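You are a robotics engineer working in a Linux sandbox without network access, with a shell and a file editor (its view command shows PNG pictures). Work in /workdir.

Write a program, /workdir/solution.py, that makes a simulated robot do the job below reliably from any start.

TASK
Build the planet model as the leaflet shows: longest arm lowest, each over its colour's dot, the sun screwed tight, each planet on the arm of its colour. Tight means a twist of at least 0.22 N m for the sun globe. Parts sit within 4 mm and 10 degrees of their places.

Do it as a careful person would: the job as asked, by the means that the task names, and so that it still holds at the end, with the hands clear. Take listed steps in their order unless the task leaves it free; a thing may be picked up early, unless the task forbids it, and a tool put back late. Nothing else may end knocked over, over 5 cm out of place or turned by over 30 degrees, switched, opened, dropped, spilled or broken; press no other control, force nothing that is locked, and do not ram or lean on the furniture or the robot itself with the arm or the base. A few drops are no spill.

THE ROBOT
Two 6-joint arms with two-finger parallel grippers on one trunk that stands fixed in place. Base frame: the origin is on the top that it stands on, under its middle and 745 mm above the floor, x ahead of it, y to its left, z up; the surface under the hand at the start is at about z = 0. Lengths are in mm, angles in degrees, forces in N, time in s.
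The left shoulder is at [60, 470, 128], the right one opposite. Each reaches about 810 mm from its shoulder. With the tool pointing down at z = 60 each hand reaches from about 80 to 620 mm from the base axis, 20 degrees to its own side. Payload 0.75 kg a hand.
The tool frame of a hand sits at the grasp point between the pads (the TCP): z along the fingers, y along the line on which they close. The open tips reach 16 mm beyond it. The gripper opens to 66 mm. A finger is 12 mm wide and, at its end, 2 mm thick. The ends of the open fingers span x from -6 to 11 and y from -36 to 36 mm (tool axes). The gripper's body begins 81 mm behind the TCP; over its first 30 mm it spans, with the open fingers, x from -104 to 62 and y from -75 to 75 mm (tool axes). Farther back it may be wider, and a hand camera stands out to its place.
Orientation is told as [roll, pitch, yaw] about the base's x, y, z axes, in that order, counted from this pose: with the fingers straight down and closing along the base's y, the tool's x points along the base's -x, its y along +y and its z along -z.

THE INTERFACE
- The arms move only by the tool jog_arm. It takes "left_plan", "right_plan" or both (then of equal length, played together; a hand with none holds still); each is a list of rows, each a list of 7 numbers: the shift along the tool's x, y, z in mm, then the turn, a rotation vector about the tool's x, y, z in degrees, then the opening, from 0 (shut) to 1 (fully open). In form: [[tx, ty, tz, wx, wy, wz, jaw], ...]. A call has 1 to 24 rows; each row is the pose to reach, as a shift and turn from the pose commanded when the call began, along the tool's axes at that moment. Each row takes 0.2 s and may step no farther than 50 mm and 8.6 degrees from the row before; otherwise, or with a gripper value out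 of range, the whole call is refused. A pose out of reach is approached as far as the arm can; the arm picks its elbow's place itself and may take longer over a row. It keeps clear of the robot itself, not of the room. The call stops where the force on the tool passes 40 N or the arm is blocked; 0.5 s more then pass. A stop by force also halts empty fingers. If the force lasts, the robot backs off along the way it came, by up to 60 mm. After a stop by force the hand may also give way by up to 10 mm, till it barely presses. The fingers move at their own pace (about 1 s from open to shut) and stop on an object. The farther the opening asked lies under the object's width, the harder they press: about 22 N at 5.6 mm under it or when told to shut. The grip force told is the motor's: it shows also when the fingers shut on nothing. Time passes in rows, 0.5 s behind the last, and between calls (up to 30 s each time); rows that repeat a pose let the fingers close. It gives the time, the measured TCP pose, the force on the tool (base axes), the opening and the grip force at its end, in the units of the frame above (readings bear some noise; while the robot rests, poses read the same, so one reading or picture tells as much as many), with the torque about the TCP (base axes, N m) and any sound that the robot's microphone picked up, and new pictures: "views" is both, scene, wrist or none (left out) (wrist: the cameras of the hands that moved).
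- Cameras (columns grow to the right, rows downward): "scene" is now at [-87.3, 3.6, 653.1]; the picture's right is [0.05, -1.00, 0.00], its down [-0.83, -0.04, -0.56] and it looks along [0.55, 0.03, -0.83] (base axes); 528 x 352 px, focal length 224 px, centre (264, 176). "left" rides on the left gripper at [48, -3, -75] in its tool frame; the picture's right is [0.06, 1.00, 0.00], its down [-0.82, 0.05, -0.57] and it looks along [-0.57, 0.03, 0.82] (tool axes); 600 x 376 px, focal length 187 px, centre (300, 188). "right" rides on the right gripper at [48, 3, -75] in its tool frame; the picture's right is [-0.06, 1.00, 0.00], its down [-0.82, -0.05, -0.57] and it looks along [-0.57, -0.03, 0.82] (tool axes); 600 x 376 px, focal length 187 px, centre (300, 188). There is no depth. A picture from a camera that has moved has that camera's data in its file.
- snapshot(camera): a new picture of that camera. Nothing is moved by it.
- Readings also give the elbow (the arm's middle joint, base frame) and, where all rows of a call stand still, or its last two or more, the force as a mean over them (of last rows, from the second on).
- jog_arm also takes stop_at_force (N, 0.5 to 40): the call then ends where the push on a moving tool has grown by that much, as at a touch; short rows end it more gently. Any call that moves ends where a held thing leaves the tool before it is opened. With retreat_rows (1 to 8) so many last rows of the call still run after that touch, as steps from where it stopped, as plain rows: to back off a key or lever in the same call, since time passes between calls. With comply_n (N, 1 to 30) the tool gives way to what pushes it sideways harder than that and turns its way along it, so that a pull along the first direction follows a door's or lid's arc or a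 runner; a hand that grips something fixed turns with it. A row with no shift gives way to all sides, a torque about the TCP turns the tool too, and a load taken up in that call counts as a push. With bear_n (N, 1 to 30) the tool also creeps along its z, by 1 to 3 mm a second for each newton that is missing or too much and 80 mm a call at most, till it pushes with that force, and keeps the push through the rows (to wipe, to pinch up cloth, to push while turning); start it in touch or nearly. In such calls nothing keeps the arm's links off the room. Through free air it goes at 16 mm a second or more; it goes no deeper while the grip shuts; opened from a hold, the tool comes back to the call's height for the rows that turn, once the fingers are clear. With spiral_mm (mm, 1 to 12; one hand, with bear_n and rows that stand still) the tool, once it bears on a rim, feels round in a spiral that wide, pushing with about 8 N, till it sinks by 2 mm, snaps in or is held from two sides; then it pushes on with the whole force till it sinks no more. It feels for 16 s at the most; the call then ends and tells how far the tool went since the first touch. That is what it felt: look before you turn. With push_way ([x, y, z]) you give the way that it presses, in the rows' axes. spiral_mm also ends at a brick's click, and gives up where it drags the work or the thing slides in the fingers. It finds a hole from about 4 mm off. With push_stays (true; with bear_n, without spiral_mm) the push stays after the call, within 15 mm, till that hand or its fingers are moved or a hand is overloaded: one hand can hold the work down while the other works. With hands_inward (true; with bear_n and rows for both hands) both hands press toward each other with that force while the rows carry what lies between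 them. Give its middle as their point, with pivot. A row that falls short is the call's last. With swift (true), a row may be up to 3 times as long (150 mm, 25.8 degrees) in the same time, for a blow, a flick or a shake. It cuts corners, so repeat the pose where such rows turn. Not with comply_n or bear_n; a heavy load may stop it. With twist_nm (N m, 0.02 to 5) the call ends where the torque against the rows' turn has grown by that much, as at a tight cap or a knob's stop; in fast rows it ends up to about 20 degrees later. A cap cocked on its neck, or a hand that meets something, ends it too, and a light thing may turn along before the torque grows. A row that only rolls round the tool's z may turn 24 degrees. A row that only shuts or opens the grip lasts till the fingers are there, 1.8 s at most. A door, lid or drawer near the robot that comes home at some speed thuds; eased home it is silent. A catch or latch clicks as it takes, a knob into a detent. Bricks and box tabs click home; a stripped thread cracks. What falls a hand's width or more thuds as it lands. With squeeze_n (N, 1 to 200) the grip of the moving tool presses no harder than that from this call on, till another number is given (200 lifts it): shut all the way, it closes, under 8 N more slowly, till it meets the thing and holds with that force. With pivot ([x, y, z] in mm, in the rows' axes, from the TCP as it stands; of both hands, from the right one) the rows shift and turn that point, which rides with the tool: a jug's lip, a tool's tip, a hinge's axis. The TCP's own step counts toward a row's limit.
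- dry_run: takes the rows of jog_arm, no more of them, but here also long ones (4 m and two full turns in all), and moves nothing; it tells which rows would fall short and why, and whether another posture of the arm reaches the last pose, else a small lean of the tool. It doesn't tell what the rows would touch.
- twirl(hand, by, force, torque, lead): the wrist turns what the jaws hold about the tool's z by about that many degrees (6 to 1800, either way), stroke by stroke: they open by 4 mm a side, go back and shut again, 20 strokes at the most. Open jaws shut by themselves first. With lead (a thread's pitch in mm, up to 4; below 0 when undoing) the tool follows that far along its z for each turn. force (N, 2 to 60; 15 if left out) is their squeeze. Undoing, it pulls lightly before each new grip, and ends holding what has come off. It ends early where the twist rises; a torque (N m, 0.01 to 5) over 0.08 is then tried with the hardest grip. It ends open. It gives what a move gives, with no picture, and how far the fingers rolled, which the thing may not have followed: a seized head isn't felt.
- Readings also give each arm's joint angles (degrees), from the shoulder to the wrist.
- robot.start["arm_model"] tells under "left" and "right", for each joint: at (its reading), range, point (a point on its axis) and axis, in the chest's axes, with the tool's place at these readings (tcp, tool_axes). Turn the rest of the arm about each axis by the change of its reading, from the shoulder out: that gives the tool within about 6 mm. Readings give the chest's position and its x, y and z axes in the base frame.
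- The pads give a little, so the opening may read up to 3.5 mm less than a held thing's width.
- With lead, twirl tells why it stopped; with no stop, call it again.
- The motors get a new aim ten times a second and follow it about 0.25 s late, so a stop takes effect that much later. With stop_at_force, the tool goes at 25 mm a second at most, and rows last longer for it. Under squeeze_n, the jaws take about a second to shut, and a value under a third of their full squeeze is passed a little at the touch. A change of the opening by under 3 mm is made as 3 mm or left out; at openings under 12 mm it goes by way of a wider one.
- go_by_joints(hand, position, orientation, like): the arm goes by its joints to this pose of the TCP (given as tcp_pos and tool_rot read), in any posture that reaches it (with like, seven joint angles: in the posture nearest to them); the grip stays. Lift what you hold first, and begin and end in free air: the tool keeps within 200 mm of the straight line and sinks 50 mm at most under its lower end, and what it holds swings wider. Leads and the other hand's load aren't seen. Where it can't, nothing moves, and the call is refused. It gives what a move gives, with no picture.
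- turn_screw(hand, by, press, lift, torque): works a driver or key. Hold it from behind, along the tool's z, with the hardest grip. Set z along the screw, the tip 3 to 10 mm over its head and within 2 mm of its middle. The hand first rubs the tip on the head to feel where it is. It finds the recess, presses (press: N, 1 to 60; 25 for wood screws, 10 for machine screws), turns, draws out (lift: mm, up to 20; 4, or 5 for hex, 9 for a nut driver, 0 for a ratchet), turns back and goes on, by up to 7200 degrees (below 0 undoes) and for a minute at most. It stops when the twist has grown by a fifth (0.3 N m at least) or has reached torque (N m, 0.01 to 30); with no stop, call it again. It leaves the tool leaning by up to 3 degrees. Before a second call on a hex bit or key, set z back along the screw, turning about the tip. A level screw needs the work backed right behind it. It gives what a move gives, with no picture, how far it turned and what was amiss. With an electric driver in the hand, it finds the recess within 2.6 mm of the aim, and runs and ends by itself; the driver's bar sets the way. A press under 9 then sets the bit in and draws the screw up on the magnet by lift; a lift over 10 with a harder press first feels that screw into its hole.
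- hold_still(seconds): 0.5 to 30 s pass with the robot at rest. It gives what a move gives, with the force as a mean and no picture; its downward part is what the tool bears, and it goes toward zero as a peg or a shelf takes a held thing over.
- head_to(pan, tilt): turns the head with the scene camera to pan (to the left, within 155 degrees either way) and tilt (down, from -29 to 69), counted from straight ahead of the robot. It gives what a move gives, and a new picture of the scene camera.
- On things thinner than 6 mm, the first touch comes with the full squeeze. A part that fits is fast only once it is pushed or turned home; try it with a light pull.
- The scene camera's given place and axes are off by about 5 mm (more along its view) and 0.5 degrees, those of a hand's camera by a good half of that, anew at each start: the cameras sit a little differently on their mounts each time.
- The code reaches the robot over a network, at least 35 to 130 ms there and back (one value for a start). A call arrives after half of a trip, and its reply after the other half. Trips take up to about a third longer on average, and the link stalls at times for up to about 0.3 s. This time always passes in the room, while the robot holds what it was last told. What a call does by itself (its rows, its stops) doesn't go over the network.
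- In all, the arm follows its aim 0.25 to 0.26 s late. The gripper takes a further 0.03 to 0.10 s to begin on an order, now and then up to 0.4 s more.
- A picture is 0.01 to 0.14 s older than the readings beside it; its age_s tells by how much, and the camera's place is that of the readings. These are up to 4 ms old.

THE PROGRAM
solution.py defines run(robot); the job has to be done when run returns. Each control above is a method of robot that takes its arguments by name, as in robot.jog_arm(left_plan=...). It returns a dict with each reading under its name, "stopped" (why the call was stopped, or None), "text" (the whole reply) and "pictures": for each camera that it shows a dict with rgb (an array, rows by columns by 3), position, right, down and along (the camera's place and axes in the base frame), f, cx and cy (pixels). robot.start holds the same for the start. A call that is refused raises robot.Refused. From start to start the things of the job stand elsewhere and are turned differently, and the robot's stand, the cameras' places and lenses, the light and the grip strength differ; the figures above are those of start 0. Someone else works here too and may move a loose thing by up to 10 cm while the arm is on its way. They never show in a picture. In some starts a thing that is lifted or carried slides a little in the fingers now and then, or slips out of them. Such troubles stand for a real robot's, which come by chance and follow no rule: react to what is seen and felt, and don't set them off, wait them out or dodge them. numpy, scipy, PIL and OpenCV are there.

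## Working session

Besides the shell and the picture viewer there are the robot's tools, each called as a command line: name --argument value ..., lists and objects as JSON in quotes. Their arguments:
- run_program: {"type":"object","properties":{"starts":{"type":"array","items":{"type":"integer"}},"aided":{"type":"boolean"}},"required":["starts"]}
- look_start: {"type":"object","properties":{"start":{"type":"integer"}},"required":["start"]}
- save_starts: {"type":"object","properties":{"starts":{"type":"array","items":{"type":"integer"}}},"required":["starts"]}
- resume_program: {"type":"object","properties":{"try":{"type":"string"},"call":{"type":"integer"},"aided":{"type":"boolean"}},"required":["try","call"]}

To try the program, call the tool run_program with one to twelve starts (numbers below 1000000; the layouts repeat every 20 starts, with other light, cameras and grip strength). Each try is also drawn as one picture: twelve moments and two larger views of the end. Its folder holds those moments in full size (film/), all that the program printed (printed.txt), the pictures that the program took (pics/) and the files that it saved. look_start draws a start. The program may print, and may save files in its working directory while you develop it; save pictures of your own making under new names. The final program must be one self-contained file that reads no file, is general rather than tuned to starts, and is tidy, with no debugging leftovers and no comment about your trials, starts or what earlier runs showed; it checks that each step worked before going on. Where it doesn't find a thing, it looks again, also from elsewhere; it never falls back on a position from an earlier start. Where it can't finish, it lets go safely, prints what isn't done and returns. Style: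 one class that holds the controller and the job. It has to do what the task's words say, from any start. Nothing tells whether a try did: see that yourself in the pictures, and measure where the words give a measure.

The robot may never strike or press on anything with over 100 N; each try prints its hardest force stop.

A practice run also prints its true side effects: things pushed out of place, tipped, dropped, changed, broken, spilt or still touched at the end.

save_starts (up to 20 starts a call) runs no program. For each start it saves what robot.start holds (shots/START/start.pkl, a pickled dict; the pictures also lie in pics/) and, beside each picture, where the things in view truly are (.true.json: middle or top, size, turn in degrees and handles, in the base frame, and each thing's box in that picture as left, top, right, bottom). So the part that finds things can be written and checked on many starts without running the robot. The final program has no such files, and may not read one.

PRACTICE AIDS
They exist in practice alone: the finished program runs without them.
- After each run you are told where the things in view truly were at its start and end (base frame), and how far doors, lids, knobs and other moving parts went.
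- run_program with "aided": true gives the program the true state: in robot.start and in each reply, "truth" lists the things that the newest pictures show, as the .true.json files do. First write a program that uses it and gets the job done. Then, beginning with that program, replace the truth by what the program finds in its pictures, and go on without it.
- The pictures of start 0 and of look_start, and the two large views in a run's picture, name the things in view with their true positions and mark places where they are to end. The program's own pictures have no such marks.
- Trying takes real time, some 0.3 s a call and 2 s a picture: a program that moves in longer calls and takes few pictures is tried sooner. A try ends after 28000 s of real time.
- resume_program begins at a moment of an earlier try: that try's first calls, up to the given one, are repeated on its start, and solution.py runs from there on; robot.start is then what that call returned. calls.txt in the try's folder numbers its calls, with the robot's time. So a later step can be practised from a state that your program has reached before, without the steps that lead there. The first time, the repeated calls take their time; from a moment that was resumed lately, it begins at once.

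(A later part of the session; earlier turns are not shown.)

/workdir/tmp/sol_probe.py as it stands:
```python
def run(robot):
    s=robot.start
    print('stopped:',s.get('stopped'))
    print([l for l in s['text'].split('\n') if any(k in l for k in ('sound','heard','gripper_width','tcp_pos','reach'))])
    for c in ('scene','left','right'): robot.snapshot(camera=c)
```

resume_program --try "049_start73" --call 226

```text
start 73: the program ran to its end; ended at 415 s after 3 calls; force stops 0; side effects: none; picture: runs/052_start73/film.png
truly, at the start (base frame, mm): planet model base middle [245.0, 75.0, 60.0], turned 168.0 degrees; purple planet arm middle [277.0, 344.0, 55.0], turned -3.0 degrees; neptune globe middle [383.0, -236.0, 27.0], turned -149.0 degrees; teal planet arm middle [275.0, 461.0, 50.0], turned -3.0 degrees; uranus globe middle [208.0, -375.0, 28.0], turned 55.0 degrees; yellow planet arm middle [258.0, 287.0, 44.0], turned -3.0 degrees; saturn globe middle [324.0, -132.0, 17.0], turned 170.0 degrees; orange planet arm middle [256.0, 404.0, 39.0], turned -3.0 degrees; jupiter globe middle [471.0, -194.0, 34.0], turned 154.0 degrees; red planet arm middle [422.0, 395.0, 33.0], turned 177.0 degrees; blue planet arm middle [414.0, 255.0, 28.0], turned -39.0 degrees; earth globe middle [340.0, -345.0, 27.0], turned 180.0 degrees; white planet arm middle [438.0, 452.0, 22.0], turned 177.0 degrees; venus globe middle [196.0, -184.0, 25.0], turned -159.0 degrees; grey planet arm middle [439.0, 336.0, 17.0], turned 177.0 degrees; sun globe middle [440.0, -345.0, 39.0], turned 180.0 degrees
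truly, at the end (base frame, mm): planet model base middle [254.0, -11.0, 60.0], turned 148.0 degrees; purple planet arm middle [191.0, 29.0, 65.0], turned 148.0 degrees; neptune globe middle [383.0, -236.0, 27.0], turned -149.0 degrees; teal planet arm middle [312.0, -47.0, 68.0], turned -32.0 degrees; uranus globe middle [208.0, -375.0, 28.0], turned 55.0 degrees; yellow planet arm middle [253.0, -71.0, 74.0], turned -92.0 degrees; saturn globe middle [324.0, -132.0, 17.0], turned 170.0 degrees; orange planet arm middle [251.0, 404.0, 39.0], turned -5.0 degrees; jupiter globe middle [471.0, -194.0, 34.0], turned 154.0 degrees; red planet arm middle [422.0, 395.0, 33.0], turned 177.0 degrees; mars globe middle [245.0, -225.0, 23.0], turned 36.0 degrees; blue planet arm middle [414.0, 255.0, 28.0], turned -39.0 degrees; earth globe middle [340.0, -345.0, 27.0], turned 180.0 degrees; white planet arm middle [438.0, 452.0, 22.0], turned 177.0 degrees; venus globe middle [196.0, -184.0, 25.0], turned -159.0 degrees; grey planet arm middle [439.0, 336.0, 17.0], turned 177.0 degrees
stopped: stopped in row 3 (left hand): the held thing left the tool; the commanded pose is now the measured one
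['left_tcp_pos: [209.7, 411.3, 85.4]', 'left_gripper_width: 0.0', 'right_tcp_pos: [336.3, -420.1, 295.5]', 'right_gripper_width: 66.0']
```

resume_program --try "049_start72" --call 441

```text
start 72: the program ran to its end; ended at 778 s after 3 calls; force stops 0; side effects: none; picture: runs/053_start72/film.png
truly, at the start (base frame, mm): planet model base middle [244.0, 8.0, 60.0], turned -92.0 degrees; purple planet arm middle [305.0, 299.0, 55.0], turned 1.0 degrees; neptune globe middle [500.0, -180.0, 19.0], turned 163.0 degrees; teal planet arm middle [296.0, 415.0, 50.0], turned 1.0 degrees; uranus globe middle [224.0, -324.0, 28.0], turned 9.0 degrees; yellow planet arm middle [290.0, 241.0, 44.0], turned 1.0 degrees; saturn globe middle [340.0, -315.0, 33.0], turned 180.0 degrees; orange planet arm middle [280.0, 357.0, 39.0], turned 1.0 degrees; jupiter globe middle [487.0, -259.0, 34.0], turned 65.0 degrees; red planet arm middle [433.0, 182.0, 30.0], turned -37.0 degrees; mars globe middle [278.0, -303.0, 23.0], turned 112.0 degrees; blue planet arm middle [434.0, 259.0, 28.0], turned 179.0 degrees; earth globe middle [426.0, -220.0, 24.0], turned 144.0 degrees; white planet arm middle [459.0, 417.0, 22.0], turned -179.0 degrees; venus globe middle [262.0, -380.0, 25.0], turned 177.0 degrees; grey planet arm middle [467.0, 301.0, 17.0], turned -179.0 degrees
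truly, at the end (base frame, mm): planet model base middle [258.0, -17.0, 60.0], turned 148.0 degrees; purple planet arm middle [195.0, 23.0, 65.0], turned 147.0 degrees; neptune globe middle [500.0, -180.0, 19.0], turned 163.0 degrees; teal planet arm middle [315.0, -52.0, 71.0], turned -32.0 degrees; yellow planet arm middle [256.0, -76.0, 76.0], turned -92.0 degrees; saturn globe middle [340.0, -315.0, 33.0], turned 180.0 degrees; orange planet arm middle [259.0, 34.0, 81.0], turned 88.0 degrees; jupiter globe middle [487.0, -259.0, 34.0], turned 65.0 degrees; red planet arm middle [220.0, -38.0, 87.0], turned -152.0 degrees; blue planet arm middle [290.0, 0.0, 92.0], turned 28.0 degrees; earth globe middle [426.0, -220.0, 24.0], turned 144.0 degrees; white planet arm middle [233.0, -1.0, 98.0], turned 147.0 degrees; grey planet arm middle [278.0, -30.0, 102.0], turned -33.0 degrees; mercury globe middle [376.0, -211.0, 22.0], turned -3.0 degrees; sun globe middle [72.0, -95.0, 20.0], turned 97.0 degrees; planet board middle [340.0, -315.0, 11.0], turned -90.0 degrees
stopped: stopped in row 3 (right hand): the held thing left the tool; the commanded pose is now the measured one
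['left_tcp_pos: [326.3, 418.8, 290.5]', 'left_gripper_width: 33.4', 'right_tcp_pos: [133.7, -216.3, 84.1]', 'right_gripper_width: 0.0']
```

```bash
cd /workdir && cp tmp/final_049.py solution.py && cmp solution.py runs/049_start70/solution.py && echo restored
```

```text
restored
```

```bash
cd /workdir && cp tmp/sol_probe.py solution.py
```

```text
(no output)
```

resume_program --try "049_start75" --call 52

```text
start 75: the program ran to its end; ended at 149 s after 3 calls; force stops 0; side effects: none; picture: runs/054_start75/film.png
truly, at the start (base frame, mm): planet model base middle [325.0, -40.0, 60.0], turned 159.0 degrees; purple planet arm middle [285.0, 296.0, 55.0], turned 0.0 degrees; neptune globe middle [497.0, -260.0, 19.0], turned 101.0 degrees; teal planet arm middle [258.0, 433.0, 50.0], turned -158.0 degrees; uranus globe middle [152.0, -290.0, 20.0], turned -100.0 degrees; yellow planet arm middle [269.0, 238.0, 44.0], turned 0.0 degrees; saturn globe middle [340.0, -315.0, 33.0], turned 180.0 degrees; orange planet arm middle [261.0, 354.0, 39.0], turned 0.0 degrees; jupiter globe middle [385.0, -249.0, 34.0], turned -161.0 degrees; red planet arm middle [427.0, 354.0, 33.0], turned 180.0 degrees; mars globe middle [303.0, -426.0, 23.0], turned 31.0 degrees; blue planet arm middle [468.0, 212.0, 28.0], turned -78.0 degrees; earth globe middle [340.0, -395.0, 27.0], turned 180.0 degrees; white planet arm middle [440.0, 412.0, 22.0], turned 180.0 degrees; venus globe middle [246.0, -223.0, 25.0], turned 79.0 degrees; grey planet arm middle [447.0, 296.0, 17.0], turned 180.0 degrees
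truly, at the end (base frame, mm): planet model base middle [325.0, -40.0, 60.0], turned 159.0 degrees; purple planet arm middle [285.0, 296.0, 55.0], turned 0.0 degrees; neptune globe middle [497.0, -260.0, 19.0], turned 101.0 degrees; teal planet arm middle [258.0, 433.0, 50.0], turned -158.0 degrees; uranus globe middle [152.0, -290.0, 20.0], turned -100.0 degrees; yellow planet arm middle [269.0, 238.0, 44.0], turned 0.0 degrees; saturn globe middle [340.0, -315.0, 33.0], turned 180.0 degrees; orange planet arm middle [261.0, 354.0, 39.0], turned 0.0 degrees; jupiter globe middle [385.0, -249.0, 34.0], turned -161.0 degrees; red planet arm middle [427.0, 354.0, 33.0], turned 180.0 degrees; mars globe middle [303.0, -426.0, 23.0], turned 31.0 degrees; blue planet arm middle [468.0, 212.0, 28.0], turned -78.0 degrees; earth globe middle [340.0, -395.0, 27.0], turned 180.0 degrees; white planet arm middle [440.0, 412.0, 22.0], turned 180.0 degrees; venus globe middle [246.0, -223.0, 25.0], turned 79.0 degrees; grey planet arm middle [447.0, 296.0, 17.0], turned 180.0 degrees
stopped: None
['left_tcp_pos: [326.5, 423.7, 293.4]', 'left_gripper_width: 65.9', 'right_tcp_pos: [326.1, -34.9, 160.7]', 'right_gripper_width: 28.2']
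```

resume_program --try "049_start74" --call 307

```text
start 74: the program ran to its end; ended at 543 s after 3 calls; force stops 0; side effects: none; picture: runs/055_start74/film.png
truly, at the start (base frame, mm): planet model base middle [292.0, 64.0, 60.0], turned -92.0 degrees; purple planet arm middle [284.0, 351.0, 55.0], turned 2.0 degrees; neptune globe middle [497.0, -164.0, 19.0], turned 170.0 degrees; teal planet arm middle [273.0, 467.0, 50.0], turned 2.0 degrees; uranus globe middle [168.0, -280.0, 20.0], turned 98.0 degrees; yellow planet arm middle [269.0, 293.0, 44.0], turned 2.0 degrees; saturn globe middle [340.0, -265.0, 33.0], turned 180.0 degrees; orange planet arm middle [258.0, 408.0, 39.0], turned 2.0 degrees; jupiter globe middle [437.0, -152.0, 22.0], turned 28.0 degrees; red planet arm middle [424.0, 413.0, 33.0], turned -178.0 degrees; mars globe middle [281.0, -389.0, 15.0], turned -87.0 degrees; blue planet arm middle [466.0, 256.0, 28.0], turned -46.0 degrees; earth globe middle [329.0, -321.0, 25.0], turned 26.0 degrees; white planet arm middle [436.0, 471.0, 22.0], turned -178.0 degrees; venus globe middle [155.0, -191.0, 17.0], turned 83.0 degrees; grey planet arm middle [446.0, 355.0, 17.0], turned -178.0 degrees
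truly, at the end (base frame, mm): planet model base middle [261.0, -10.0, 60.0], turned 148.0 degrees; purple planet arm middle [198.0, 30.0, 65.0], turned 148.0 degrees; neptune globe middle [497.0, -164.0, 19.0], turned 170.0 degrees; teal planet arm middle [318.0, -46.0, 70.0], turned -32.0 degrees; uranus globe middle [168.0, -280.0, 20.0], turned 98.0 degrees; yellow planet arm middle [259.0, -69.0, 76.0], turned -92.0 degrees; saturn globe middle [340.0, -265.0, 33.0], turned 180.0 degrees; orange planet arm middle [263.0, 41.0, 81.0], turned 88.0 degrees; jupiter globe middle [437.0, -152.0, 22.0], turned 28.0 degrees; red planet arm middle [222.0, -31.0, 86.0], turned -152.0 degrees; mars globe middle [281.0, -389.0, 15.0], turned -87.0 degrees; earth globe middle [329.0, -321.0, 25.0], turned 26.0 degrees; venus globe middle [155.0, -191.0, 17.0], turned 83.0 degrees; mercury globe middle [361.0, -208.0, 22.0], turned 6.0 degrees; sun globe middle [440.0, -345.0, 39.0], turned 180.0 degrees; planet board middle [340.0, -265.0, 11.0], turned -90.0 degrees
stopped: None
['left_tcp_pos: [262.3, -4.2, 160.8]', 'left_gripper_width: 33.3', 'right_tcp_pos: [327.5, -421.9, 289.5]', 'right_gripper_width: 66.0']
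```

resume_program --try "049_start107" --call 450

```text
start 107: the program ran to its end; ended at 795 s after 3 calls; force stops 0; side effects: none; picture: runs/056_start107/film.png
truly, at the start (base frame, mm): planet model base middle [311.0, -6.0, 60.0], turned 158.0 degrees; purple planet arm middle [284.0, 248.0, 55.0], turned -2.0 degrees; neptune globe middle [403.0, -232.0, 19.0], turned 145.0 degrees; teal planet arm middle [280.0, 364.0, 50.0], turned -2.0 degrees; uranus globe middle [286.0, -271.0, 28.0], turned -104.0 degrees; yellow planet arm middle [267.0, 191.0, 44.0], turned -2.0 degrees; saturn globe middle [340.0, -365.0, 33.0], turned -180.0 degrees; orange planet arm middle [139.0, 260.0, 31.0], turned -93.0 degrees; jupiter globe middle [488.0, -253.0, 34.0], turned 20.0 degrees; red planet arm middle [429.0, 301.0, 33.0], turned 178.0 degrees; mars globe middle [178.0, -441.0, 15.0], turned -28.0 degrees; blue planet arm middle [431.0, 185.0, 28.0], turned 178.0 degrees; earth globe middle [399.0, -324.0, 25.0], turned -83.0 degrees; white planet arm middle [443.0, 359.0, 22.0], turned 178.0 degrees; venus globe middle [265.0, -331.0, 25.0], turned -98.0 degrees; grey planet arm middle [446.0, 243.0, 17.0], turned 178.0 degrees
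truly, at the end (base frame, mm): planet model base middle [274.0, -17.0, 60.0], turned 147.0 degrees; purple planet arm middle [212.0, 24.0, 65.0], turned 146.0 degrees; neptune globe middle [403.0, -232.0, 19.0], turned 145.0 degrees; teal planet arm middle [330.0, -53.0, 71.0], turned -33.0 degrees; uranus globe middle [286.0, -271.0, 28.0], turned -104.0 degrees; yellow planet arm middle [271.0, -76.0, 76.0], turned -93.0 degrees; saturn globe middle [340.0, -365.0, 33.0], turned -180.0 degrees; orange planet arm middle [275.0, 34.0, 81.0], turned 88.0 degrees; jupiter globe middle [488.0, -253.0, 34.0], turned 20.0 degrees; red planet arm middle [235.0, -37.0, 87.0], turned -153.0 degrees; blue planet arm middle [306.0, -1.0, 92.0], turned 27.0 degrees; earth globe middle [399.0, -324.0, 25.0], turned -83.0 degrees; white planet arm middle [249.0, -1.0, 98.0], turned 147.0 degrees; venus globe middle [265.0, -331.0, 25.0], turned -98.0 degrees; grey planet arm middle [293.0, -30.0, 103.0], turned -33.0 degrees; sun globe middle [440.0, -445.0, 39.0], turned -180.0 degrees
stopped: None
['left_tcp_pos: [331.0, 421.2, 290.6]', 'left_gripper_width: 33.4', 'right_tcp_pos: [441.2, -443.1, 58.2]', 'right_gripper_width: 54.0']
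```

resume_program --try "049_start76" --call 546

```text
start 76: the program ran to its end; ended at 898 s after 3 calls; force stops 0; side effects: none; picture: runs/057_start76/film.png
truly, at the start (base frame, mm): planet model base middle [308.0, 67.0, 60.0], turned 65.0 degrees; purple planet arm middle [285.0, 359.0, 55.0], turned -3.0 degrees; neptune globe middle [450.0, -209.0, 27.0], turned -180.0 degrees; teal planet arm middle [283.0, 475.0, 50.0], turned -3.0 degrees; uranus globe middle [271.0, -193.0, 28.0], turned -45.0 degrees; yellow planet arm middle [103.0, 283.0, 36.0], turned -91.0 degrees; saturn globe middle [340.0, -265.0, 33.0], turned 180.0 degrees; orange planet arm middle [264.0, 418.0, 39.0], turned -3.0 degrees; jupiter globe middle [396.0, -162.0, 34.0], turned -45.0 degrees; red planet arm middle [430.0, 410.0, 33.0], turned 177.0 degrees; mars globe middle [148.0, -271.0, 15.0], turned -1.0 degrees; blue planet arm middle [362.0, 249.0, 22.0], turned 177.0 degrees; earth globe middle [395.0, -235.0, 25.0], turned 73.0 degrees; white planet arm middle [446.0, 468.0, 22.0], turned 177.0 degrees; venus globe middle [209.0, -288.0, 25.0], turned 135.0 degrees; grey planet arm middle [473.0, 266.0, 17.0], turned -175.0 degrees
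truly, at the end (base frame, mm): planet model base middle [246.0, -26.0, 60.0], turned 22.0 degrees; purple planet arm middle [315.0, 2.0, 65.0], turned 22.0 degrees; teal planet arm middle [184.0, -51.0, 71.0], turned -158.0 degrees; uranus globe middle [271.0, -193.0, 28.0], turned -45.0 degrees; yellow planet arm middle [200.0, 10.0, 76.0], turned 142.0 degrees; saturn globe middle [340.0, -265.0, 33.0], turned 180.0 degrees; orange planet arm middle [286.0, -58.0, 82.0], turned -38.0 degrees; jupiter globe middle [396.0, -162.0, 34.0], turned -45.0 degrees; red planet arm middle [252.0, 16.0, 87.0], turned 82.0 degrees; blue planet arm middle [240.0, -62.0, 93.0], turned -98.0 degrees; earth globe middle [395.0, -235.0, 25.0], turned 73.0 degrees; white planet arm middle [273.0, -15.0, 98.0], turned 22.0 degrees; venus globe middle [209.0, -288.0, 25.0], turned 135.0 degrees; grey planet arm middle [224.0, -35.0, 103.0], turned -158.0 degrees; mercury globe middle [333.0, -355.0, 24.0], turned 80.0 degrees; sun globe middle [246.0, -26.0, 139.0], turned 122.0 degrees
stopped: None
[]
```

resume_program --try "049_start79" --call 635

```text
start 79: the program ran to its end; ended at 1109 s after 3 calls; force stops 0; side effects: planet venus is still touched; picture: runs/058_start79/film.png
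truly, at the start (base frame, mm): planet model base middle [247.0, 99.0, 60.0], turned 59.0 degrees; purple planet arm middle [303.0, 409.0, 55.0], turned 1.0 degrees; neptune globe middle [440.0, -215.0, 29.0], turned 180.0 degrees; teal planet arm middle [293.0, 524.0, 50.0], turned 1.0 degrees; uranus globe middle [207.0, -228.0, 28.0], turned 144.0 degrees; yellow planet arm middle [288.0, 350.0, 44.0], turned 1.0 degrees; saturn globe middle [340.0, -215.0, 33.0], turned 180.0 degrees; orange planet arm middle [278.0, 466.0, 39.0], turned 1.0 degrees; jupiter globe middle [466.0, -91.0, 26.0], turned 7.0 degrees; red planet arm middle [445.0, 469.0, 33.0], turned -179.0 degrees; mars globe middle [241.0, -183.0, 23.0], turned 23.0 degrees; blue planet arm middle [453.0, 353.0, 28.0], turned -179.0 degrees; earth globe middle [332.0, -331.0, 25.0], turned 55.0 degrees; white planet arm middle [457.0, 527.0, 22.0], turned -179.0 degrees; venus globe middle [234.0, -352.0, 9.0], turned 33.0 degrees; grey planet arm middle [465.0, 411.0, 17.0], turned -179.0 degrees
truly, at the end (base frame, mm): planet model base middle [260.0, 13.0, 60.0], turned 145.0 degrees; purple planet arm middle [200.0, 57.0, 65.0], turned 144.0 degrees; neptune globe middle [440.0, -215.0, 29.0], turned 180.0 degrees; teal planet arm middle [315.0, -25.0, 71.0], turned -35.0 degrees; yellow planet arm middle [255.0, -45.0, 76.0], turned -95.0 degrees; saturn globe middle [340.0, -215.0, 33.0], turned 180.0 degrees; orange planet arm middle [264.0, 64.0, 82.0], turned 86.0 degrees; jupiter globe middle [466.0, -91.0, 26.0], turned 7.0 degrees; red planet arm middle [222.0, -5.0, 87.0], turned -155.0 degrees; blue planet arm middle [293.0, 28.0, 92.0], turned 25.0 degrees; white planet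 arm middle [236.0, 30.0, 98.0], turned 145.0 degrees; venus globe middle [207.0, 52.0, 136.0], turned -132.0 degrees; grey planet arm middle [279.0, 0.0, 103.0], turned -35.0 degrees; mercury globe middle [304.0, -17.0, 115.0], turned -162.0 degrees; sun globe middle [260.0, 13.0, 137.0], turned 146.0 degrees; planet arm board middle [358.0, 438.0, 4.0], turned -89.0 degrees
stopped: None
[]
```

resume_program --try "049_start73" --call 792

```text
start 73: the program ran to its end; ended at 1288 s after 3 calls; force stops 0; side effects: none; picture: runs/059_start73/film.png
truly, at the start (base frame, mm): planet model base middle [245.0, 75.0, 60.0], turned 168.0 degrees; purple planet arm middle [277.0, 344.0, 55.0], turned -3.0 degrees; neptune globe middle [383.0, -236.0, 27.0], turned -149.0 degrees; teal planet arm middle [275.0, 461.0, 50.0], turned -3.0 degrees; uranus globe middle [208.0, -375.0, 28.0], turned 55.0 degrees; yellow planet arm middle [258.0, 287.0, 44.0], turned -3.0 degrees; saturn globe middle [324.0, -132.0, 17.0], turned 170.0 degrees; orange planet arm middle [256.0, 404.0, 39.0], turned -3.0 degrees; jupiter globe middle [471.0, -194.0, 34.0], turned 154.0 degrees; red planet arm middle [422.0, 395.0, 33.0], turned 177.0 degrees; blue planet arm middle [414.0, 255.0, 28.0], turned -39.0 degrees; earth globe middle [340.0, -345.0, 27.0], turned 180.0 degrees; white planet arm middle [438.0, 452.0, 22.0], turned 177.0 degrees; venus globe middle [196.0, -184.0, 25.0], turned -159.0 degrees; grey planet arm middle [439.0, 336.0, 17.0], turned 177.0 degrees; sun globe middle [440.0, -345.0, 39.0], turned 180.0 degrees
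truly, at the end (base frame, mm): planet model base middle [254.0, -12.0, 60.0], turned 148.0 degrees; purple planet arm middle [192.0, 29.0, 65.0], turned 147.0 degrees; teal planet arm middle [311.0, -47.0, 71.0], turned -32.0 degrees; uranus globe middle [208.0, -375.0, 28.0], turned 55.0 degrees; yellow planet arm middle [252.0, -70.0, 76.0], turned -92.0 degrees; saturn globe middle [324.0, -132.0, 17.0], turned 170.0 degrees; orange planet arm middle [255.0, 39.0, 82.0], turned 89.0 degrees; jupiter globe middle [256.0, 97.0, 127.0], turned 179.0 degrees; red planet arm middle [216.0, -32.0, 87.0], turned -152.0 degrees; mars globe middle [173.0, -55.0, 116.0], turned 51.0 degrees; blue planet arm middle [286.0, 5.0, 92.0], turned 28.0 degrees; earth globe middle [324.0, 26.0, 118.0], turned -116.0 degrees; white planet arm middle [229.0, 5.0, 98.0], turned 147.0 degrees; venus globe middle [199.0, 24.0, 118.0], turned -161.0 degrees; grey planet arm middle [274.0, -24.0, 103.0], turned -33.0 degrees; mercury globe middle [299.0, -40.0, 115.0], turned -20.0 degrees
stopped: None
[]
```

resume_program --try "049_start72" --call 858

```text
start 72: the program ran to its end; ended at 1476 s after 3 calls; force stops 0; side effects: none; picture: runs/060_start72/film.png
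truly, at the start (base frame, mm): planet model base middle [244.0, 8.0, 60.0], turned -92.0 degrees; purple planet arm middle [305.0, 299.0, 55.0], turned 1.0 degrees; neptune globe middle [500.0, -180.0, 19.0], turned 163.0 degrees; teal planet arm middle [296.0, 415.0, 50.0], turned 1.0 degrees; uranus globe middle [224.0, -324.0, 28.0], turned 9.0 degrees; yellow planet arm middle [290.0, 241.0, 44.0], turned 1.0 degrees; saturn globe middle [340.0, -315.0, 33.0], turned 180.0 degrees; orange planet arm middle [280.0, 357.0, 39.0], turned 1.0 degrees; jupiter globe middle [487.0, -259.0, 34.0], turned 65.0 degrees; red planet arm middle [433.0, 182.0, 30.0], turned -37.0 degrees; mars globe middle [278.0, -303.0, 23.0], turned 112.0 degrees; blue planet arm middle [434.0, 259.0, 28.0], turned 179.0 degrees; earth globe middle [426.0, -220.0, 24.0], turned 144.0 degrees; white planet arm middle [459.0, 417.0, 22.0], turned -179.0 degrees; venus globe middle [262.0, -380.0, 25.0], turned 177.0 degrees; grey planet arm middle [467.0, 301.0, 17.0], turned -179.0 degrees
truly, at the end (base frame, mm): planet model base middle [258.0, -17.0, 60.0], turned 148.0 degrees; purple planet arm middle [195.0, 23.0, 65.0], turned 147.0 degrees; neptune globe middle [500.0, -180.0, 19.0], turned 163.0 degrees; teal planet arm middle [314.0, -53.0, 71.0], turned -32.0 degrees; uranus globe middle [224.0, -324.0, 28.0], turned 9.0 degrees; yellow planet arm middle [256.0, -76.0, 76.0], turned -92.0 degrees; saturn globe middle [340.0, -315.0, 33.0], turned 180.0 degrees; orange planet arm middle [259.0, 34.0, 82.0], turned 88.0 degrees; jupiter globe middle [261.0, 91.0, 127.0], turned 92.0 degrees; red planet arm middle [220.0, -38.0, 87.0], turned -152.0 degrees; mars globe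 middle [176.0, -61.0, 116.0], turned 159.0 degrees; blue planet arm middle [290.0, 0.0, 92.0], turned 28.0 degrees; earth globe middle [328.0, 20.0, 118.0], turned 27.0 degrees; white planet arm middle [233.0, -1.0, 98.0], turned 147.0 degrees; venus globe middle [203.0, 19.0, 118.0], turned -167.0 degrees; grey planet arm middle [277.0, -30.0, 103.0], turned -33.0 degrees
stopped: None
[]
```

```bash
cd /workdir && cp tmp/final_049.py solution.py && cmp solution.py runs/049_start70/solution.py && echo restored
```

```text
restored
```

```bash
cd /workdir && cmp solution.py tmp/final_049.py && grep -n "#" solution.py | grep -v "# -----" | cut -c1-170; grep -n "open(\|print(\|truth\|^import\|^from\|^class\|^def run" solution.py
```

```text
17:# the spread of three values that a fit is to leave alone
20:# how far each joint misses its aim when it is nudged
23:# within this distance of a shoulder or the mast, the hand may meet the robot's own body
25:# sections of a finger in the tool's axes: z, from x, to x, from y, to y (y from the pad outward)
27:# the outline of an open finger's end as the hand's camera sees it, and the x at which the pads grip best
30:# the gripper as boxes (from, to) in the tool's axes, mirrored in y; the first five ride with the fingers
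35:# turn of the view, its slant from the vertical, its distance, and the sideways tip of the hand
43:# half the size of the kit's two boards, the holders on the globes' board and the hubs' places on the arms' board
49:# colour: (direction on the disc, distance of the dot from the post, colour of the dot)
57:# colour: (distance from the hub to the cup, height of the cup's rim), lowest arm first
62:# colour: radius
66:# the wrist's stroke in screwing, and the twist (N m) that the sun is tightened to
68:# how far from its arm's direction the hand may stand off a planet's cup, to keep clear of the sun
74:# material: (hue, its spread, least saturation), with the disc's white dot as neutral
79:# the globes that aren't of one colour, and their colours
277:        # loose parts in the room's frame, mounted parts in the base's frame, each hand's part in its tool's frame
281:        # how many pictures in a row have failed to show the held part well
292:            # the joints' offsets (6), the arm's shift (3) and the camera's offset on its mount (6)
791:        # contrasts as the eye sees them, to choose an edge, and in linear light, to place it
840:        # white and grey are told from pale wood by being bluer than the wood around them
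1071:        # a ball that is clear of the ground stands on its peg, unless the peg shows plainly elsewhere
1266:        # close to a shoulder, the hand has room only if it points straight away from it
1680:            # a foot that ought to show, and doesn't, is behind its ball
1943:                # stiff so far above its seat, the sun is cocked on its thread: undo it by a stroke
5:import re
6:from contextlib import suppress
7:from itertools import product
9:import cv2
10:import numpy as np
11:from numpy.linalg import inv, norm
12:from scipy import ndimage
13:from scipy.optimize import least_squares
14:from scipy.spatial.transform import Rotation
264:class Trouble(Exception):
268:class PlanetModelBuilder:
2098:            print(f"Gave up on {name_of(part)}: {self.trouble or 'no grip serves to mount it'}")
2140:        print("Not done: " + ", ".join(left) if left else "The planet model is built.")
2143:def run(robot):
```

run_program --starts '[31400,52201,7782,460003,90124,333345,8106,271828,650009]'

```text
start 31400: the program ran to its end; ended at 1769 s after 1087 calls; force stops 0; side effects: none; picture: runs/061_start31400/film.png
truly, at the start (base frame, mm): planet model base middle [354.0, 97.0, 60.0], turned -38.0 degrees; purple planet arm middle [302.0, 352.0, 55.0], turned 1.0 degrees; neptune globe middle [364.0, -173.0, 27.0], turned 107.0 degrees; teal planet arm middle [292.0, 468.0, 50.0], turned 1.0 degrees; uranus globe middle [183.0, -440.0, 10.0], turned -36.0 degrees; yellow planet arm middle [286.0, 294.0, 44.0], turned 1.0 degrees; saturn globe middle [340.0, -265.0, 33.0], turned -180.0 degrees; orange planet arm middle [277.0, 410.0, 39.0], turned 1.0 degrees; jupiter globe middle [422.0, -147.0, 34.0], turned 142.0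 degrees; red planet arm middle [443.0, 412.0, 33.0], turned -179.0 degrees; mars globe middle [255.0, -298.0, 23.0], turned -67.0 degrees; blue planet arm middle [451.0, 296.0, 28.0], turned -179.0 degrees; earth globe middle [340.0, -345.0, 27.0], turned -180.0 degrees; white planet arm middle [455.0, 470.0, 22.0], turned -179.0 degrees; venus globe middle [191.0, -185.0, 25.0], turned 175.0 degrees; grey planet arm middle [463.0, 354.0, 17.0], turned -179.0 degrees
truly, at the end (base frame, mm): planet model base middle [259.0, -5.0, 60.0], turned 152.0 degrees; purple planet arm middle [194.0, 31.0, 65.0], turned 151.0 degrees; neptune globe middle [123.0, 71.0, 121.0], turned 157.0 degrees; teal planet arm middle [318.0, -37.0, 71.0], turned -28.0 degrees; uranus globe middle [382.0, -72.0, 121.0], turned 37.0 degrees; yellow planet arm middle [261.0, -64.0, 76.0], turned -89.0 degrees; saturn globe middle [263.0, -129.0, 124.0], turned 176.0 degrees; orange planet arm middle [257.0, 46.0, 82.0], turned 92.0 degrees; jupiter globe middle [255.0, 103.0, 127.0], turned 152.0 degrees; red planet arm middle [223.0, -28.0, 87.0], turned -149.0 degrees; mars globe middle [181.0, -53.0, 116.0], turned -32.0 degrees; blue planet arm middle [290.0, 14.0, 92.0], turned 31.0 degrees; earth globe middle [327.0, 36.0, 118.0], turned -117.0 degrees; white planet arm middle [233.0, 10.0, 98.0], turned 150.0 degrees; venus globe middle [202.0, 27.0, 118.0], turned 165.0 degrees; grey planet arm middle [280.0, -17.0, 103.0], turned -29.0 degrees
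The planet model is built.

start 52201: the program ran to its end; ended at 1558 s after 920 calls; force stops 0; side effects: none; picture: runs/061_start52201/film.png
truly, at the start (base frame, mm): planet model base middle [284.0, 14.0, 60.0], turned -110.0 degrees; purple planet arm middle [270.0, 298.0, 55.0], turned -2.0 degrees; neptune globe middle [445.0, -184.0, 19.0], turned -119.0 degrees; teal planet arm middle [265.0, 415.0, 50.0], turned -2.0 degrees; uranus globe middle [195.0, -232.0, 18.0], turned 29.0 degrees; yellow planet arm middle [252.0, 241.0, 44.0], turned -2.0 degrees; saturn globe middle [340.0, -315.0, 33.0], turned 180.0 degrees; orange planet arm middle [248.0, 357.0, 39.0], turned -2.0 degrees; jupiter globe middle [459.0, -245.0, 34.0], turned 70.0 degrees; red planet arm middle [414.0, 352.0, 33.0], turned 178.0 degrees; mars globe middle [238.0, -357.0, 23.0], turned 170.0 degrees; blue planet arm middle [417.0, 236.0, 28.0], turned 178.0 degrees; earth globe middle [386.0, -219.0, 25.0], turned -158.0 degrees; white planet arm middle [429.0, 410.0, 22.0], turned 178.0 degrees; venus globe middle [291.0, -371.0, 25.0], turned -154.0 degrees; grey planet arm middle [432.0, 293.0, 17.0], turned 178.0 degrees
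truly, at the end (base frame, mm): planet model base middle [266.0, -13.0, 60.0], turned 147.0 degrees; purple planet arm middle [205.0, 29.0, 65.0], turned 146.0 degrees; neptune globe middle [138.0, 75.0, 121.0], turned -39.0 degrees; teal planet arm middle [323.0, -49.0, 71.0], turned -33.0 degrees; uranus globe middle [384.0, -88.0, 121.0], turned 66.0 degrees; yellow planet arm middle [264.0, -71.0, 76.0], turned -93.0 degrees; saturn globe middle [260.0, -136.0, 124.0], turned -143.0 degrees; orange planet arm middle [268.0, 38.0, 82.0], turned 88.0 degrees; jupiter globe middle [271.0, 95.0, 127.0], turned 97.0 degrees; red planet arm middle [228.0, -32.0, 87.0], turned -153.0 degrees; mars globe middle [185.0, -55.0, 116.0], turned -147.0 degrees; blue planet arm middle [299.0, 4.0, 92.0], turned 27.0 degrees; earth globe middle [337.0, 23.0, 118.0], turned -153.0 degrees; white planet arm middle [242.0, 4.0, 98.0], turned 146.0 degrees; venus globe middle [212.0, 24.0, 118.0], turned -136.0 degrees; grey planet arm middle [286.0, -26.0, 103.0], turned -34.0 degrees
The planet model is built.

start 7782: the program ran to its end; ended at 1638 s after 1032 calls; force stops 0; side effects: none; picture: runs/061_start7782/film.png
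truly, at the start (base frame, mm): planet model base middle [311.0, -67.0, 60.0], turned 73.0 degrees; purple planet arm middle [263.0, 249.0, 55.0], turned -4.0 degrees; neptune globe middle [360.0, -309.0, 27.0], turned -7.0 degrees; teal planet arm middle [224.0, 377.0, 50.0], turned -7.0 degrees; uranus globe middle [165.0, -393.0, 20.0], turned 112.0 degrees; yellow planet arm middle [192.0, 200.0, 44.0], turned 172.0 degrees; saturn globe middle [340.0, -365.0, 33.0], turned 180.0 degrees; orange planet arm middle [243.0, 308.0, 39.0], turned -4.0 degrees; jupiter globe middle [440.0, -234.0, 26.0], turned -79.0 degrees; red planet arm middle [341.0, 155.0, 34.0], turned 104.0 degrees; mars globe middle [175.0, -272.0, 7.0], turned 78.0 degrees; blue planet arm middle [436.0, 150.0, 29.0], turned 45.0 degrees; earth globe middle [494.0, -331.0, 17.0], turned -15.0 degrees; white planet arm middle [426.0, 355.0, 22.0], turned 176.0 degrees; venus globe middle [200.0, -318.0, 25.0], turned -64.0 degrees; grey planet arm middle [425.0, 239.0, 17.0], turned 176.0 degrees
truly, at the end (base frame, mm): planet model base middle [265.0, -13.0, 60.0], turned 143.0 degrees; purple planet arm middle [207.0, 33.0, 65.0], turned 141.0 degrees; neptune globe middle [144.0, 84.0, 121.0], turned 97.0 degrees; teal planet arm middle [318.0, -54.0, 71.0], turned -37.0 degrees; uranus globe middle [376.0, -98.0, 121.0], turned 161.0 degrees; yellow planet arm middle [258.0, -72.0, 76.0], turned -98.0 degrees; saturn globe middle [249.0, -136.0, 124.0], turned -153.0 degrees; orange planet arm middle [271.0, 37.0, 82.0], turned 83.0 degrees; jupiter globe middle [278.0, 94.0, 127.0], turned -55.0 degrees; red planet arm middle [226.0, -30.0, 87.0], turned -157.0 degrees; mars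 globe middle [181.0, -49.0, 116.0], turned -33.0 degrees; blue planet arm middle [299.0, 0.0, 92.0], turned 22.0 degrees; earth globe middle [338.0, 17.0, 118.0], turned 18.0 degrees; white planet arm middle [242.0, 5.0, 98.0], turned 142.0 degrees; venus globe middle [214.0, 28.0, 118.0], turned -51.0 degrees; grey planet arm middle [284.0, -28.0, 103.0], turned -38.0 degrees
The planet model is built.

start 460003: the program ran to its end; ended at 1620 s after 985 calls; force stops 0; side effects: none; picture: runs/061_start460003/film.png
truly, at the start (base frame, mm): planet model base middle [282.0, 113.0, 60.0], turned 89.0 degrees; purple planet arm middle [285.0, 346.0, 55.0], turned 0.0 degrees; neptune globe middle [331.0, -331.0, 27.0], turned 70.0 degrees; teal planet arm middle [277.0, 462.0, 50.0], turned 0.0 degrees; uranus globe middle [274.0, -167.0, 28.0], turned -123.0 degrees; yellow planet arm middle [118.0, 299.0, 36.0], turned 122.0 degrees; saturn globe middle [340.0, -265.0, 33.0], turned 180.0 degrees; orange planet arm middle [261.0, 404.0, 39.0], turned 0.0 degrees; jupiter globe middle [427.0, -215.0, 34.0], turned -77.0 degrees; red planet arm middle [427.0, 404.0, 33.0], turned 180.0 degrees; mars globe middle [174.0, -301.0, 15.0], turned 3.0 degrees; blue planet arm middle [476.0, 258.0, 29.0], turned 122.0 degrees; earth globe middle [376.0, -199.0, 25.0], turned -87.0 degrees; white planet arm middle [440.0, 462.0, 22.0], turned 180.0 degrees; venus globe middle [274.0, -260.0, 25.0], turned -114.0 degrees; grey planet arm middle [447.0, 346.0, 17.0], turned 180.0 degrees
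truly, at the end (base frame, mm): planet model base middle [237.0, -6.0, 60.0], turned 29.0 degrees; purple planet arm middle [302.0, 31.0, 65.0], turned 30.0 degrees; neptune globe middle [373.0, 71.0, 121.0], turned 147.0 degrees; teal planet arm middle [179.0, -38.0, 71.0], turned -151.0 degrees; uranus globe middle [115.0, -74.0, 121.0], turned -94.0 degrees; yellow planet arm middle [187.0, 25.0, 76.0], turned 149.0 degrees; saturn globe middle [131.0, 58.0, 124.0], turned -111.0 degrees; orange planet arm middle [281.0, -32.0, 82.0], turned -31.0 degrees; jupiter globe middle [330.0, -61.0, 127.0], turned -50.0 degrees; red planet arm middle [238.0, 37.0, 87.0], turned 89.0 degrees; mars globe middle [239.0, 87.0, 116.0], turned 28.0 degrees; blue planet arm middle [237.0, -42.0, 92.0], turned -91.0 degrees; earth globe middle [236.0, -84.0, 118.0], turned -49.0 degrees; white planet arm middle [263.0, 9.0, 98.0], turned 29.0 degrees; venus globe middle [294.0, 27.0, 118.0], turned 29.0 degrees; grey planet arm middle [217.0, -17.0, 103.0], turned -151.0 degrees
The planet model is built.

start 90124: the program ran to its end; ended at 1506 s after 906 calls; force stops 0; side effects: none; picture: runs/061_start90124/film.png
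truly, at the start (base frame, mm): planet model base middle [260.0, 91.0, 60.0], turned -174.0 degrees; purple planet arm middle [269.0, 368.0, 55.0], turned -11.0 degrees; neptune globe middle [440.0, -265.0, 29.0], turned 180.0 degrees; teal planet arm middle [284.0, 484.0, 50.0], turned -11.0 degrees; uranus globe middle [197.0, -364.0, 28.0], turned 150.0 degrees; yellow planet arm middle [173.0, 321.0, 44.0], turned -179.0 degrees; saturn globe middle [340.0, -265.0, 33.0], turned 180.0 degrees; orange planet arm middle [257.0, 430.0, 39.0], turned -11.0 degrees; jupiter globe middle [384.0, -180.0, 34.0], turned 59.0 degrees; red planet arm middle [420.0, 398.0, 33.0], turned 169.0 degrees; mars globe middle [258.0, -192.0, 23.0], turned 44.0 degrees; blue planet arm middle [387.0, 257.0, 28.0], turned -20.0 degrees; earth globe middle [340.0, -345.0, 27.0], turned 180.0 degrees; white planet arm middle [444.0, 452.0, 22.0], turned 169.0 degrees; venus globe middle [167.0, -183.0, 17.0], turned -103.0 degrees; grey planet arm middle [428.0, 337.0, 17.0], turned 169.0 degrees
truly, at the end (base frame, mm): planet model base middle [261.0, -12.0, 60.0], turned 146.0 degrees; purple planet arm middle [200.0, 31.0, 65.0], turned 145.0 degrees; neptune globe middle [133.0, 78.0, 121.0], turned -93.0 degrees; teal planet arm middle [316.0, -50.0, 71.0], turned -34.0 degrees; uranus globe middle [377.0, -90.0, 121.0], turned -101.0 degrees; yellow planet arm middle [257.0, -71.0, 76.0], turned -94.0 degrees; saturn globe middle [253.0, -136.0, 124.0], turned -131.0 degrees; orange planet arm middle [264.0, 39.0, 82.0], turned 86.0 degrees; jupiter globe middle [268.0, 96.0, 127.0], turned 67.0 degrees; red planet arm middle [223.0, -31.0, 87.0], turned -154.0 degrees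; mars globe middle [178.0, -53.0, 116.0], turned -31.0 degrees; blue planet arm middle [293.0, 4.0, 92.0], turned 26.0 degrees; earth globe middle [331.0, 23.0, 118.0], turned -114.0 degrees; white planet arm middle [237.0, 5.0, 98.0], turned 145.0 degrees; venus globe middle [207.0, 25.0, 118.0], turned -107.0 degrees; grey planet arm middle [280.0, -26.0, 103.0], turned -35.0 degrees
The planet model is built.

start 333345: the program ran to its end; ended at 1721 s after 1062 calls; force stops 0; side effects: none; picture: runs/061_start333345/film.png
truly, at the start (base frame, mm): planet model base middle [266.0, 121.0, 60.0], turned -116.0 degrees; purple planet arm middle [277.0, 426.0, 55.0], turned -2.0 degrees; neptune globe middle [440.0, -215.0, 29.0], turned 180.0 degrees; teal planet arm middle [274.0, 542.0, 50.0], turned -2.0 degrees; uranus globe middle [146.0, -215.0, 20.0], turned -24.0 degrees; yellow planet arm middle [258.0, 369.0, 44.0], turned -2.0 degrees; saturn globe middle [340.0, -215.0, 33.0], turned 180.0 degrees; orange planet arm middle [255.0, 485.0, 39.0], turned -2.0 degrees; jupiter globe middle [428.0, -86.0, 26.0], turned -2.0 degrees; red planet arm middle [421.0, 478.0, 33.0], turned 178.0 degrees; mars globe middle [144.0, -293.0, 15.0], turned -41.0 degrees; blue planet arm middle [395.0, 361.0, 28.0], turned -19.0 degrees; earth globe middle [340.0, -295.0, 27.0], turned 180.0 degrees; white planet arm middle [437.0, 535.0, 22.0], turned 178.0 degrees; venus globe middle [215.0, -314.0, 25.0], turned -129.0 degrees; grey planet arm middle [438.0, 419.0, 17.0], turned 178.0 degrees
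truly, at the end (base frame, mm): planet model base middle [270.0, 12.0, 60.0], turned 142.0 degrees; purple planet arm middle [211.0, 58.0, 65.0], turned 142.0 degrees; neptune globe middle [147.0, 108.0, 121.0], turned -120.0 degrees; teal planet arm middle [323.0, -29.0, 71.0], turned -38.0 degrees; uranus globe middle [381.0, -73.0, 121.0], turned -43.0 degrees; yellow planet arm middle [262.0, -46.0, 76.0], turned -98.0 degrees; saturn globe middle [253.0, -111.0, 124.0], turned -151.0 degrees; orange planet arm middle [277.0, 62.0, 82.0], turned 82.0 degrees; jupiter globe middle [284.0, 119.0, 127.0], turned -52.0 degrees; red planet arm middle [231.0, -4.0, 87.0], turned -158.0 degrees; mars globe middle [185.0, -23.0, 116.0], turned -5.0 degrees; blue planet arm middle [304.0, 26.0, 92.0], turned 22.0 degrees; earth globe middle [343.0, 42.0, 118.0], turned -120.0 degrees; white planet arm middle [247.0, 31.0, 98.0], turned 141.0 degrees; venus globe middle [219.0, 54.0, 118.0], turned -130.0 degrees; grey planet arm middle [289.0, -2.0, 103.0], turned -38.0 degrees
The planet model is built.

start 8106: the program ran to its end; ended at 2051 s after 1282 calls; force stops 0; side effects: none; picture: runs/061_start8106/film.png
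truly, at the start (base frame, mm): planet model base middle [344.0, 36.0, 60.0], turned -82.0 degrees; purple planet arm middle [293.0, 362.0, 55.0], turned -3.0 degrees; neptune globe middle [473.0, -202.0, 27.0], turned -146.0 degrees; teal planet arm middle [291.0, 478.0, 50.0], turned -3.0 degrees; uranus globe middle [236.0, -381.0, 28.0], turned 59.0 degrees; yellow planet arm middle [275.0, 305.0, 44.0], turned -3.0 degrees; saturn globe middle [340.0, -265.0, 33.0], turned 180.0 degrees; orange planet arm middle [272.0, 421.0, 39.0], turned -3.0 degrees; jupiter globe middle [354.0, -139.0, 26.0], turned 12.0 degrees; red planet arm middle [438.0, 413.0, 33.0], turned 177.0 degrees; mars globe middle [284.0, -208.0, 23.0], turned 154.0 degrees; blue planet arm middle [392.0, 232.0, 20.0], turned -163.0 degrees; earth globe middle [323.0, -326.0, 25.0], turned -22.0 degrees; white planet arm middle [454.0, 471.0, 22.0], turned 177.0 degrees; venus globe middle [200.0, -302.0, 25.0], turned -77.0 degrees; grey planet arm middle [455.0, 354.0, 17.0], turned 177.0 degrees
truly, at the end (base frame, mm): planet model base middle [270.0, -12.0, 60.0], turned 147.0 degrees; purple planet arm middle [208.0, 30.0, 65.0], turned 146.0 degrees; neptune globe middle [142.0, 76.0, 121.0], turned -70.0 degrees; teal planet arm middle [326.0, -48.0, 71.0], turned -33.0 degrees; uranus globe middle [387.0, -88.0, 121.0], turned 46.0 degrees; yellow planet arm middle [267.0, -70.0, 76.0], turned -93.0 degrees; saturn globe middle [263.0, -135.0, 124.0], turned -120.0 degrees; orange planet arm middle [272.0, 39.0, 82.0], turned 88.0 degrees; jupiter globe middle [275.0, 96.0, 127.0], turned -20.0 degrees; red planet arm middle [232.0, -31.0, 87.0], turned -153.0 degrees; mars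 globe middle [188.0, -53.0, 116.0], turned -179.0 degrees; blue planet arm middle [303.0, 5.0, 92.0], turned 27.0 degrees; earth globe middle [341.0, 23.0, 118.0], turned -23.0 degrees; white planet arm middle [245.0, 5.0, 98.0], turned 147.0 degrees; venus globe middle [216.0, 25.0, 118.0], turned -70.0 degrees; grey planet arm middle [290.0, -25.0, 103.0], turned -34.0 degrees
Gave up on the teal globe: the right hand was stopped: out of reach
The planet model is built.

start 271828: the program ran to its end; ended at 1586 s after 988 calls; force stops 0; side effects: none; picture: runs/061_start271828/film.png
truly, at the start (base frame, mm): planet model base middle [326.0, -76.0, 60.0], turned -96.0 degrees; purple planet arm middle [302.0, 247.0, 55.0], turned 0.0 degrees; neptune globe middle [421.0, -314.0, 27.0], turned 131.0 degrees; teal planet arm middle [293.0, 363.0, 50.0], turned 0.0 degrees; uranus globe middle [186.0, -366.0, 20.0], turned 3.0 degrees; yellow planet arm middle [286.0, 188.0, 44.0], turned 0.0 degrees; saturn globe middle [340.0, -365.0, 33.0], turned 180.0 degrees; orange planet arm middle [121.0, 244.0, 31.0], turned -104.0 degrees; jupiter globe middle [488.0, -334.0, 34.0], turned -8.0 degrees; red planet arm middle [443.0, 305.0, 33.0], turned -180.0 degrees; mars globe middle [273.0, -291.0, 23.0], turned -174.0 degrees; blue planet arm middle [451.0, 189.0, 28.0], turned -180.0 degrees; earth globe middle [448.0, -257.0, 25.0], turned -43.0 degrees; white planet arm middle [456.0, 363.0, 22.0], turned -180.0 degrees; venus globe middle [209.0, -310.0, 25.0], turned -132.0 degrees; grey planet arm middle [463.0, 247.0, 17.0], turned -180.0 degrees
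truly, at the end (base frame, mm): planet model base middle [258.0, -16.0, 60.0], turned 143.0 degrees; purple planet arm middle [198.0, 29.0, 65.0], turned 142.0 degrees; neptune globe middle [134.0, 79.0, 121.0], turned -156.0 degrees; teal planet arm middle [311.0, -56.0, 71.0], turned -37.0 degrees; uranus globe middle [370.0, -99.0, 121.0], turned -114.0 degrees; yellow planet arm middle [250.0, -75.0, 76.0], turned -97.0 degrees; saturn globe middle [242.0, -140.0, 124.0], turned -117.0 degrees; orange planet arm middle [263.0, 34.0, 82.0], turned 83.0 degrees; jupiter globe middle [270.0, 91.0, 127.0], turned 25.0 degrees; red planet arm middle [218.0, -33.0, 87.0], turned -156.0 degrees; mars globe middle [173.0, -53.0, 116.0], turned -131.0 degrees; blue planet arm middle [291.0, -2.0, 92.0], turned 23.0 degrees; earth globe middle [330.0, 15.0, 118.0], turned 11.0 degrees; white planet arm middle [234.0, 2.0, 98.0], turned 143.0 degrees; venus globe middle [205.0, 23.0, 118.0], turned -130.0 degrees; grey planet arm middle [276.0, -30.0, 103.0], turned -37.0 degrees
The planet model is built.

start 650009: the program ran to its end; ended at 1603 s after 1035 calls; force stops 0; side effects: none; picture: runs/061_start650009/film.png
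truly, at the start (base frame, mm): planet model base middle [244.0, -44.0, 60.0], turned -78.0 degrees; purple planet arm middle [104.0, 316.0, 47.0], turned -119.0 degrees; neptune globe middle [390.0, -293.0, 27.0], turned 61.0 degrees; teal planet arm middle [277.0, 362.0, 50.0], turned 0.0 degrees; uranus globe middle [181.0, -400.0, 20.0], turned 15.0 degrees; yellow planet arm middle [269.0, 188.0, 44.0], turned 0.0 degrees; saturn globe middle [369.0, -227.0, 23.0], turned -87.0 degrees; orange planet arm middle [254.0, 262.0, 39.0], turned -153.0 degrees; jupiter globe middle [487.0, -285.0, 34.0], turned -149.0 degrees; red planet arm middle [427.0, 304.0, 33.0], turned 180.0 degrees; mars globe middle [295.0, -470.0, 23.0], turned 84.0 degrees; blue planet arm middle [441.0, 158.0, 29.0], turned 124.0 degrees; earth globe middle [434.0, -323.0, 25.0], turned 6.0 degrees; white planet arm middle [440.0, 362.0, 22.0], turned 180.0 degrees; venus globe middle [261.0, -345.0, 25.0], turned 73.0 degrees; grey planet arm middle [447.0, 246.0, 17.0], turned 180.0 degrees
truly, at the end (base frame, mm): planet model base middle [259.0, -15.0, 60.0], turned 141.0 degrees; purple planet arm middle [202.0, 32.0, 65.0], turned 140.0 degrees; neptune globe middle [140.0, 84.0, 121.0], turned 138.0 degrees; teal planet arm middle [311.0, -57.0, 71.0], turned -39.0 degrees; uranus globe middle [368.0, -103.0, 121.0], turned -114.0 degrees; yellow planet arm middle [250.0, -73.0, 76.0], turned -99.0 degrees; saturn globe middle [240.0, -138.0, 124.0], turned -48.0 degrees; orange planet arm middle [267.0, 35.0, 82.0], turned 81.0 degrees; jupiter globe middle [275.0, 92.0, 127.0], turned -127.0 degrees; red planet arm middle [219.0, -31.0, 87.0], turned -159.0 degrees;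 blue planet arm middle [293.0, -2.0, 92.0], turned 21.0 degrees; earth globe middle [333.0, 13.0, 118.0], turned 39.0 degrees; white planet arm middle [236.0, 3.0, 98.0], turned 141.0 degrees; venus globe middle [208.0, 26.0, 118.0], turned 84.0 degrees; grey planet arm middle [277.0, -30.0, 103.0], turned -40.0 degrees; mercury globe middle [300.0, -49.0, 115.0], turned 73.0 degrees
The planet model is built.
```

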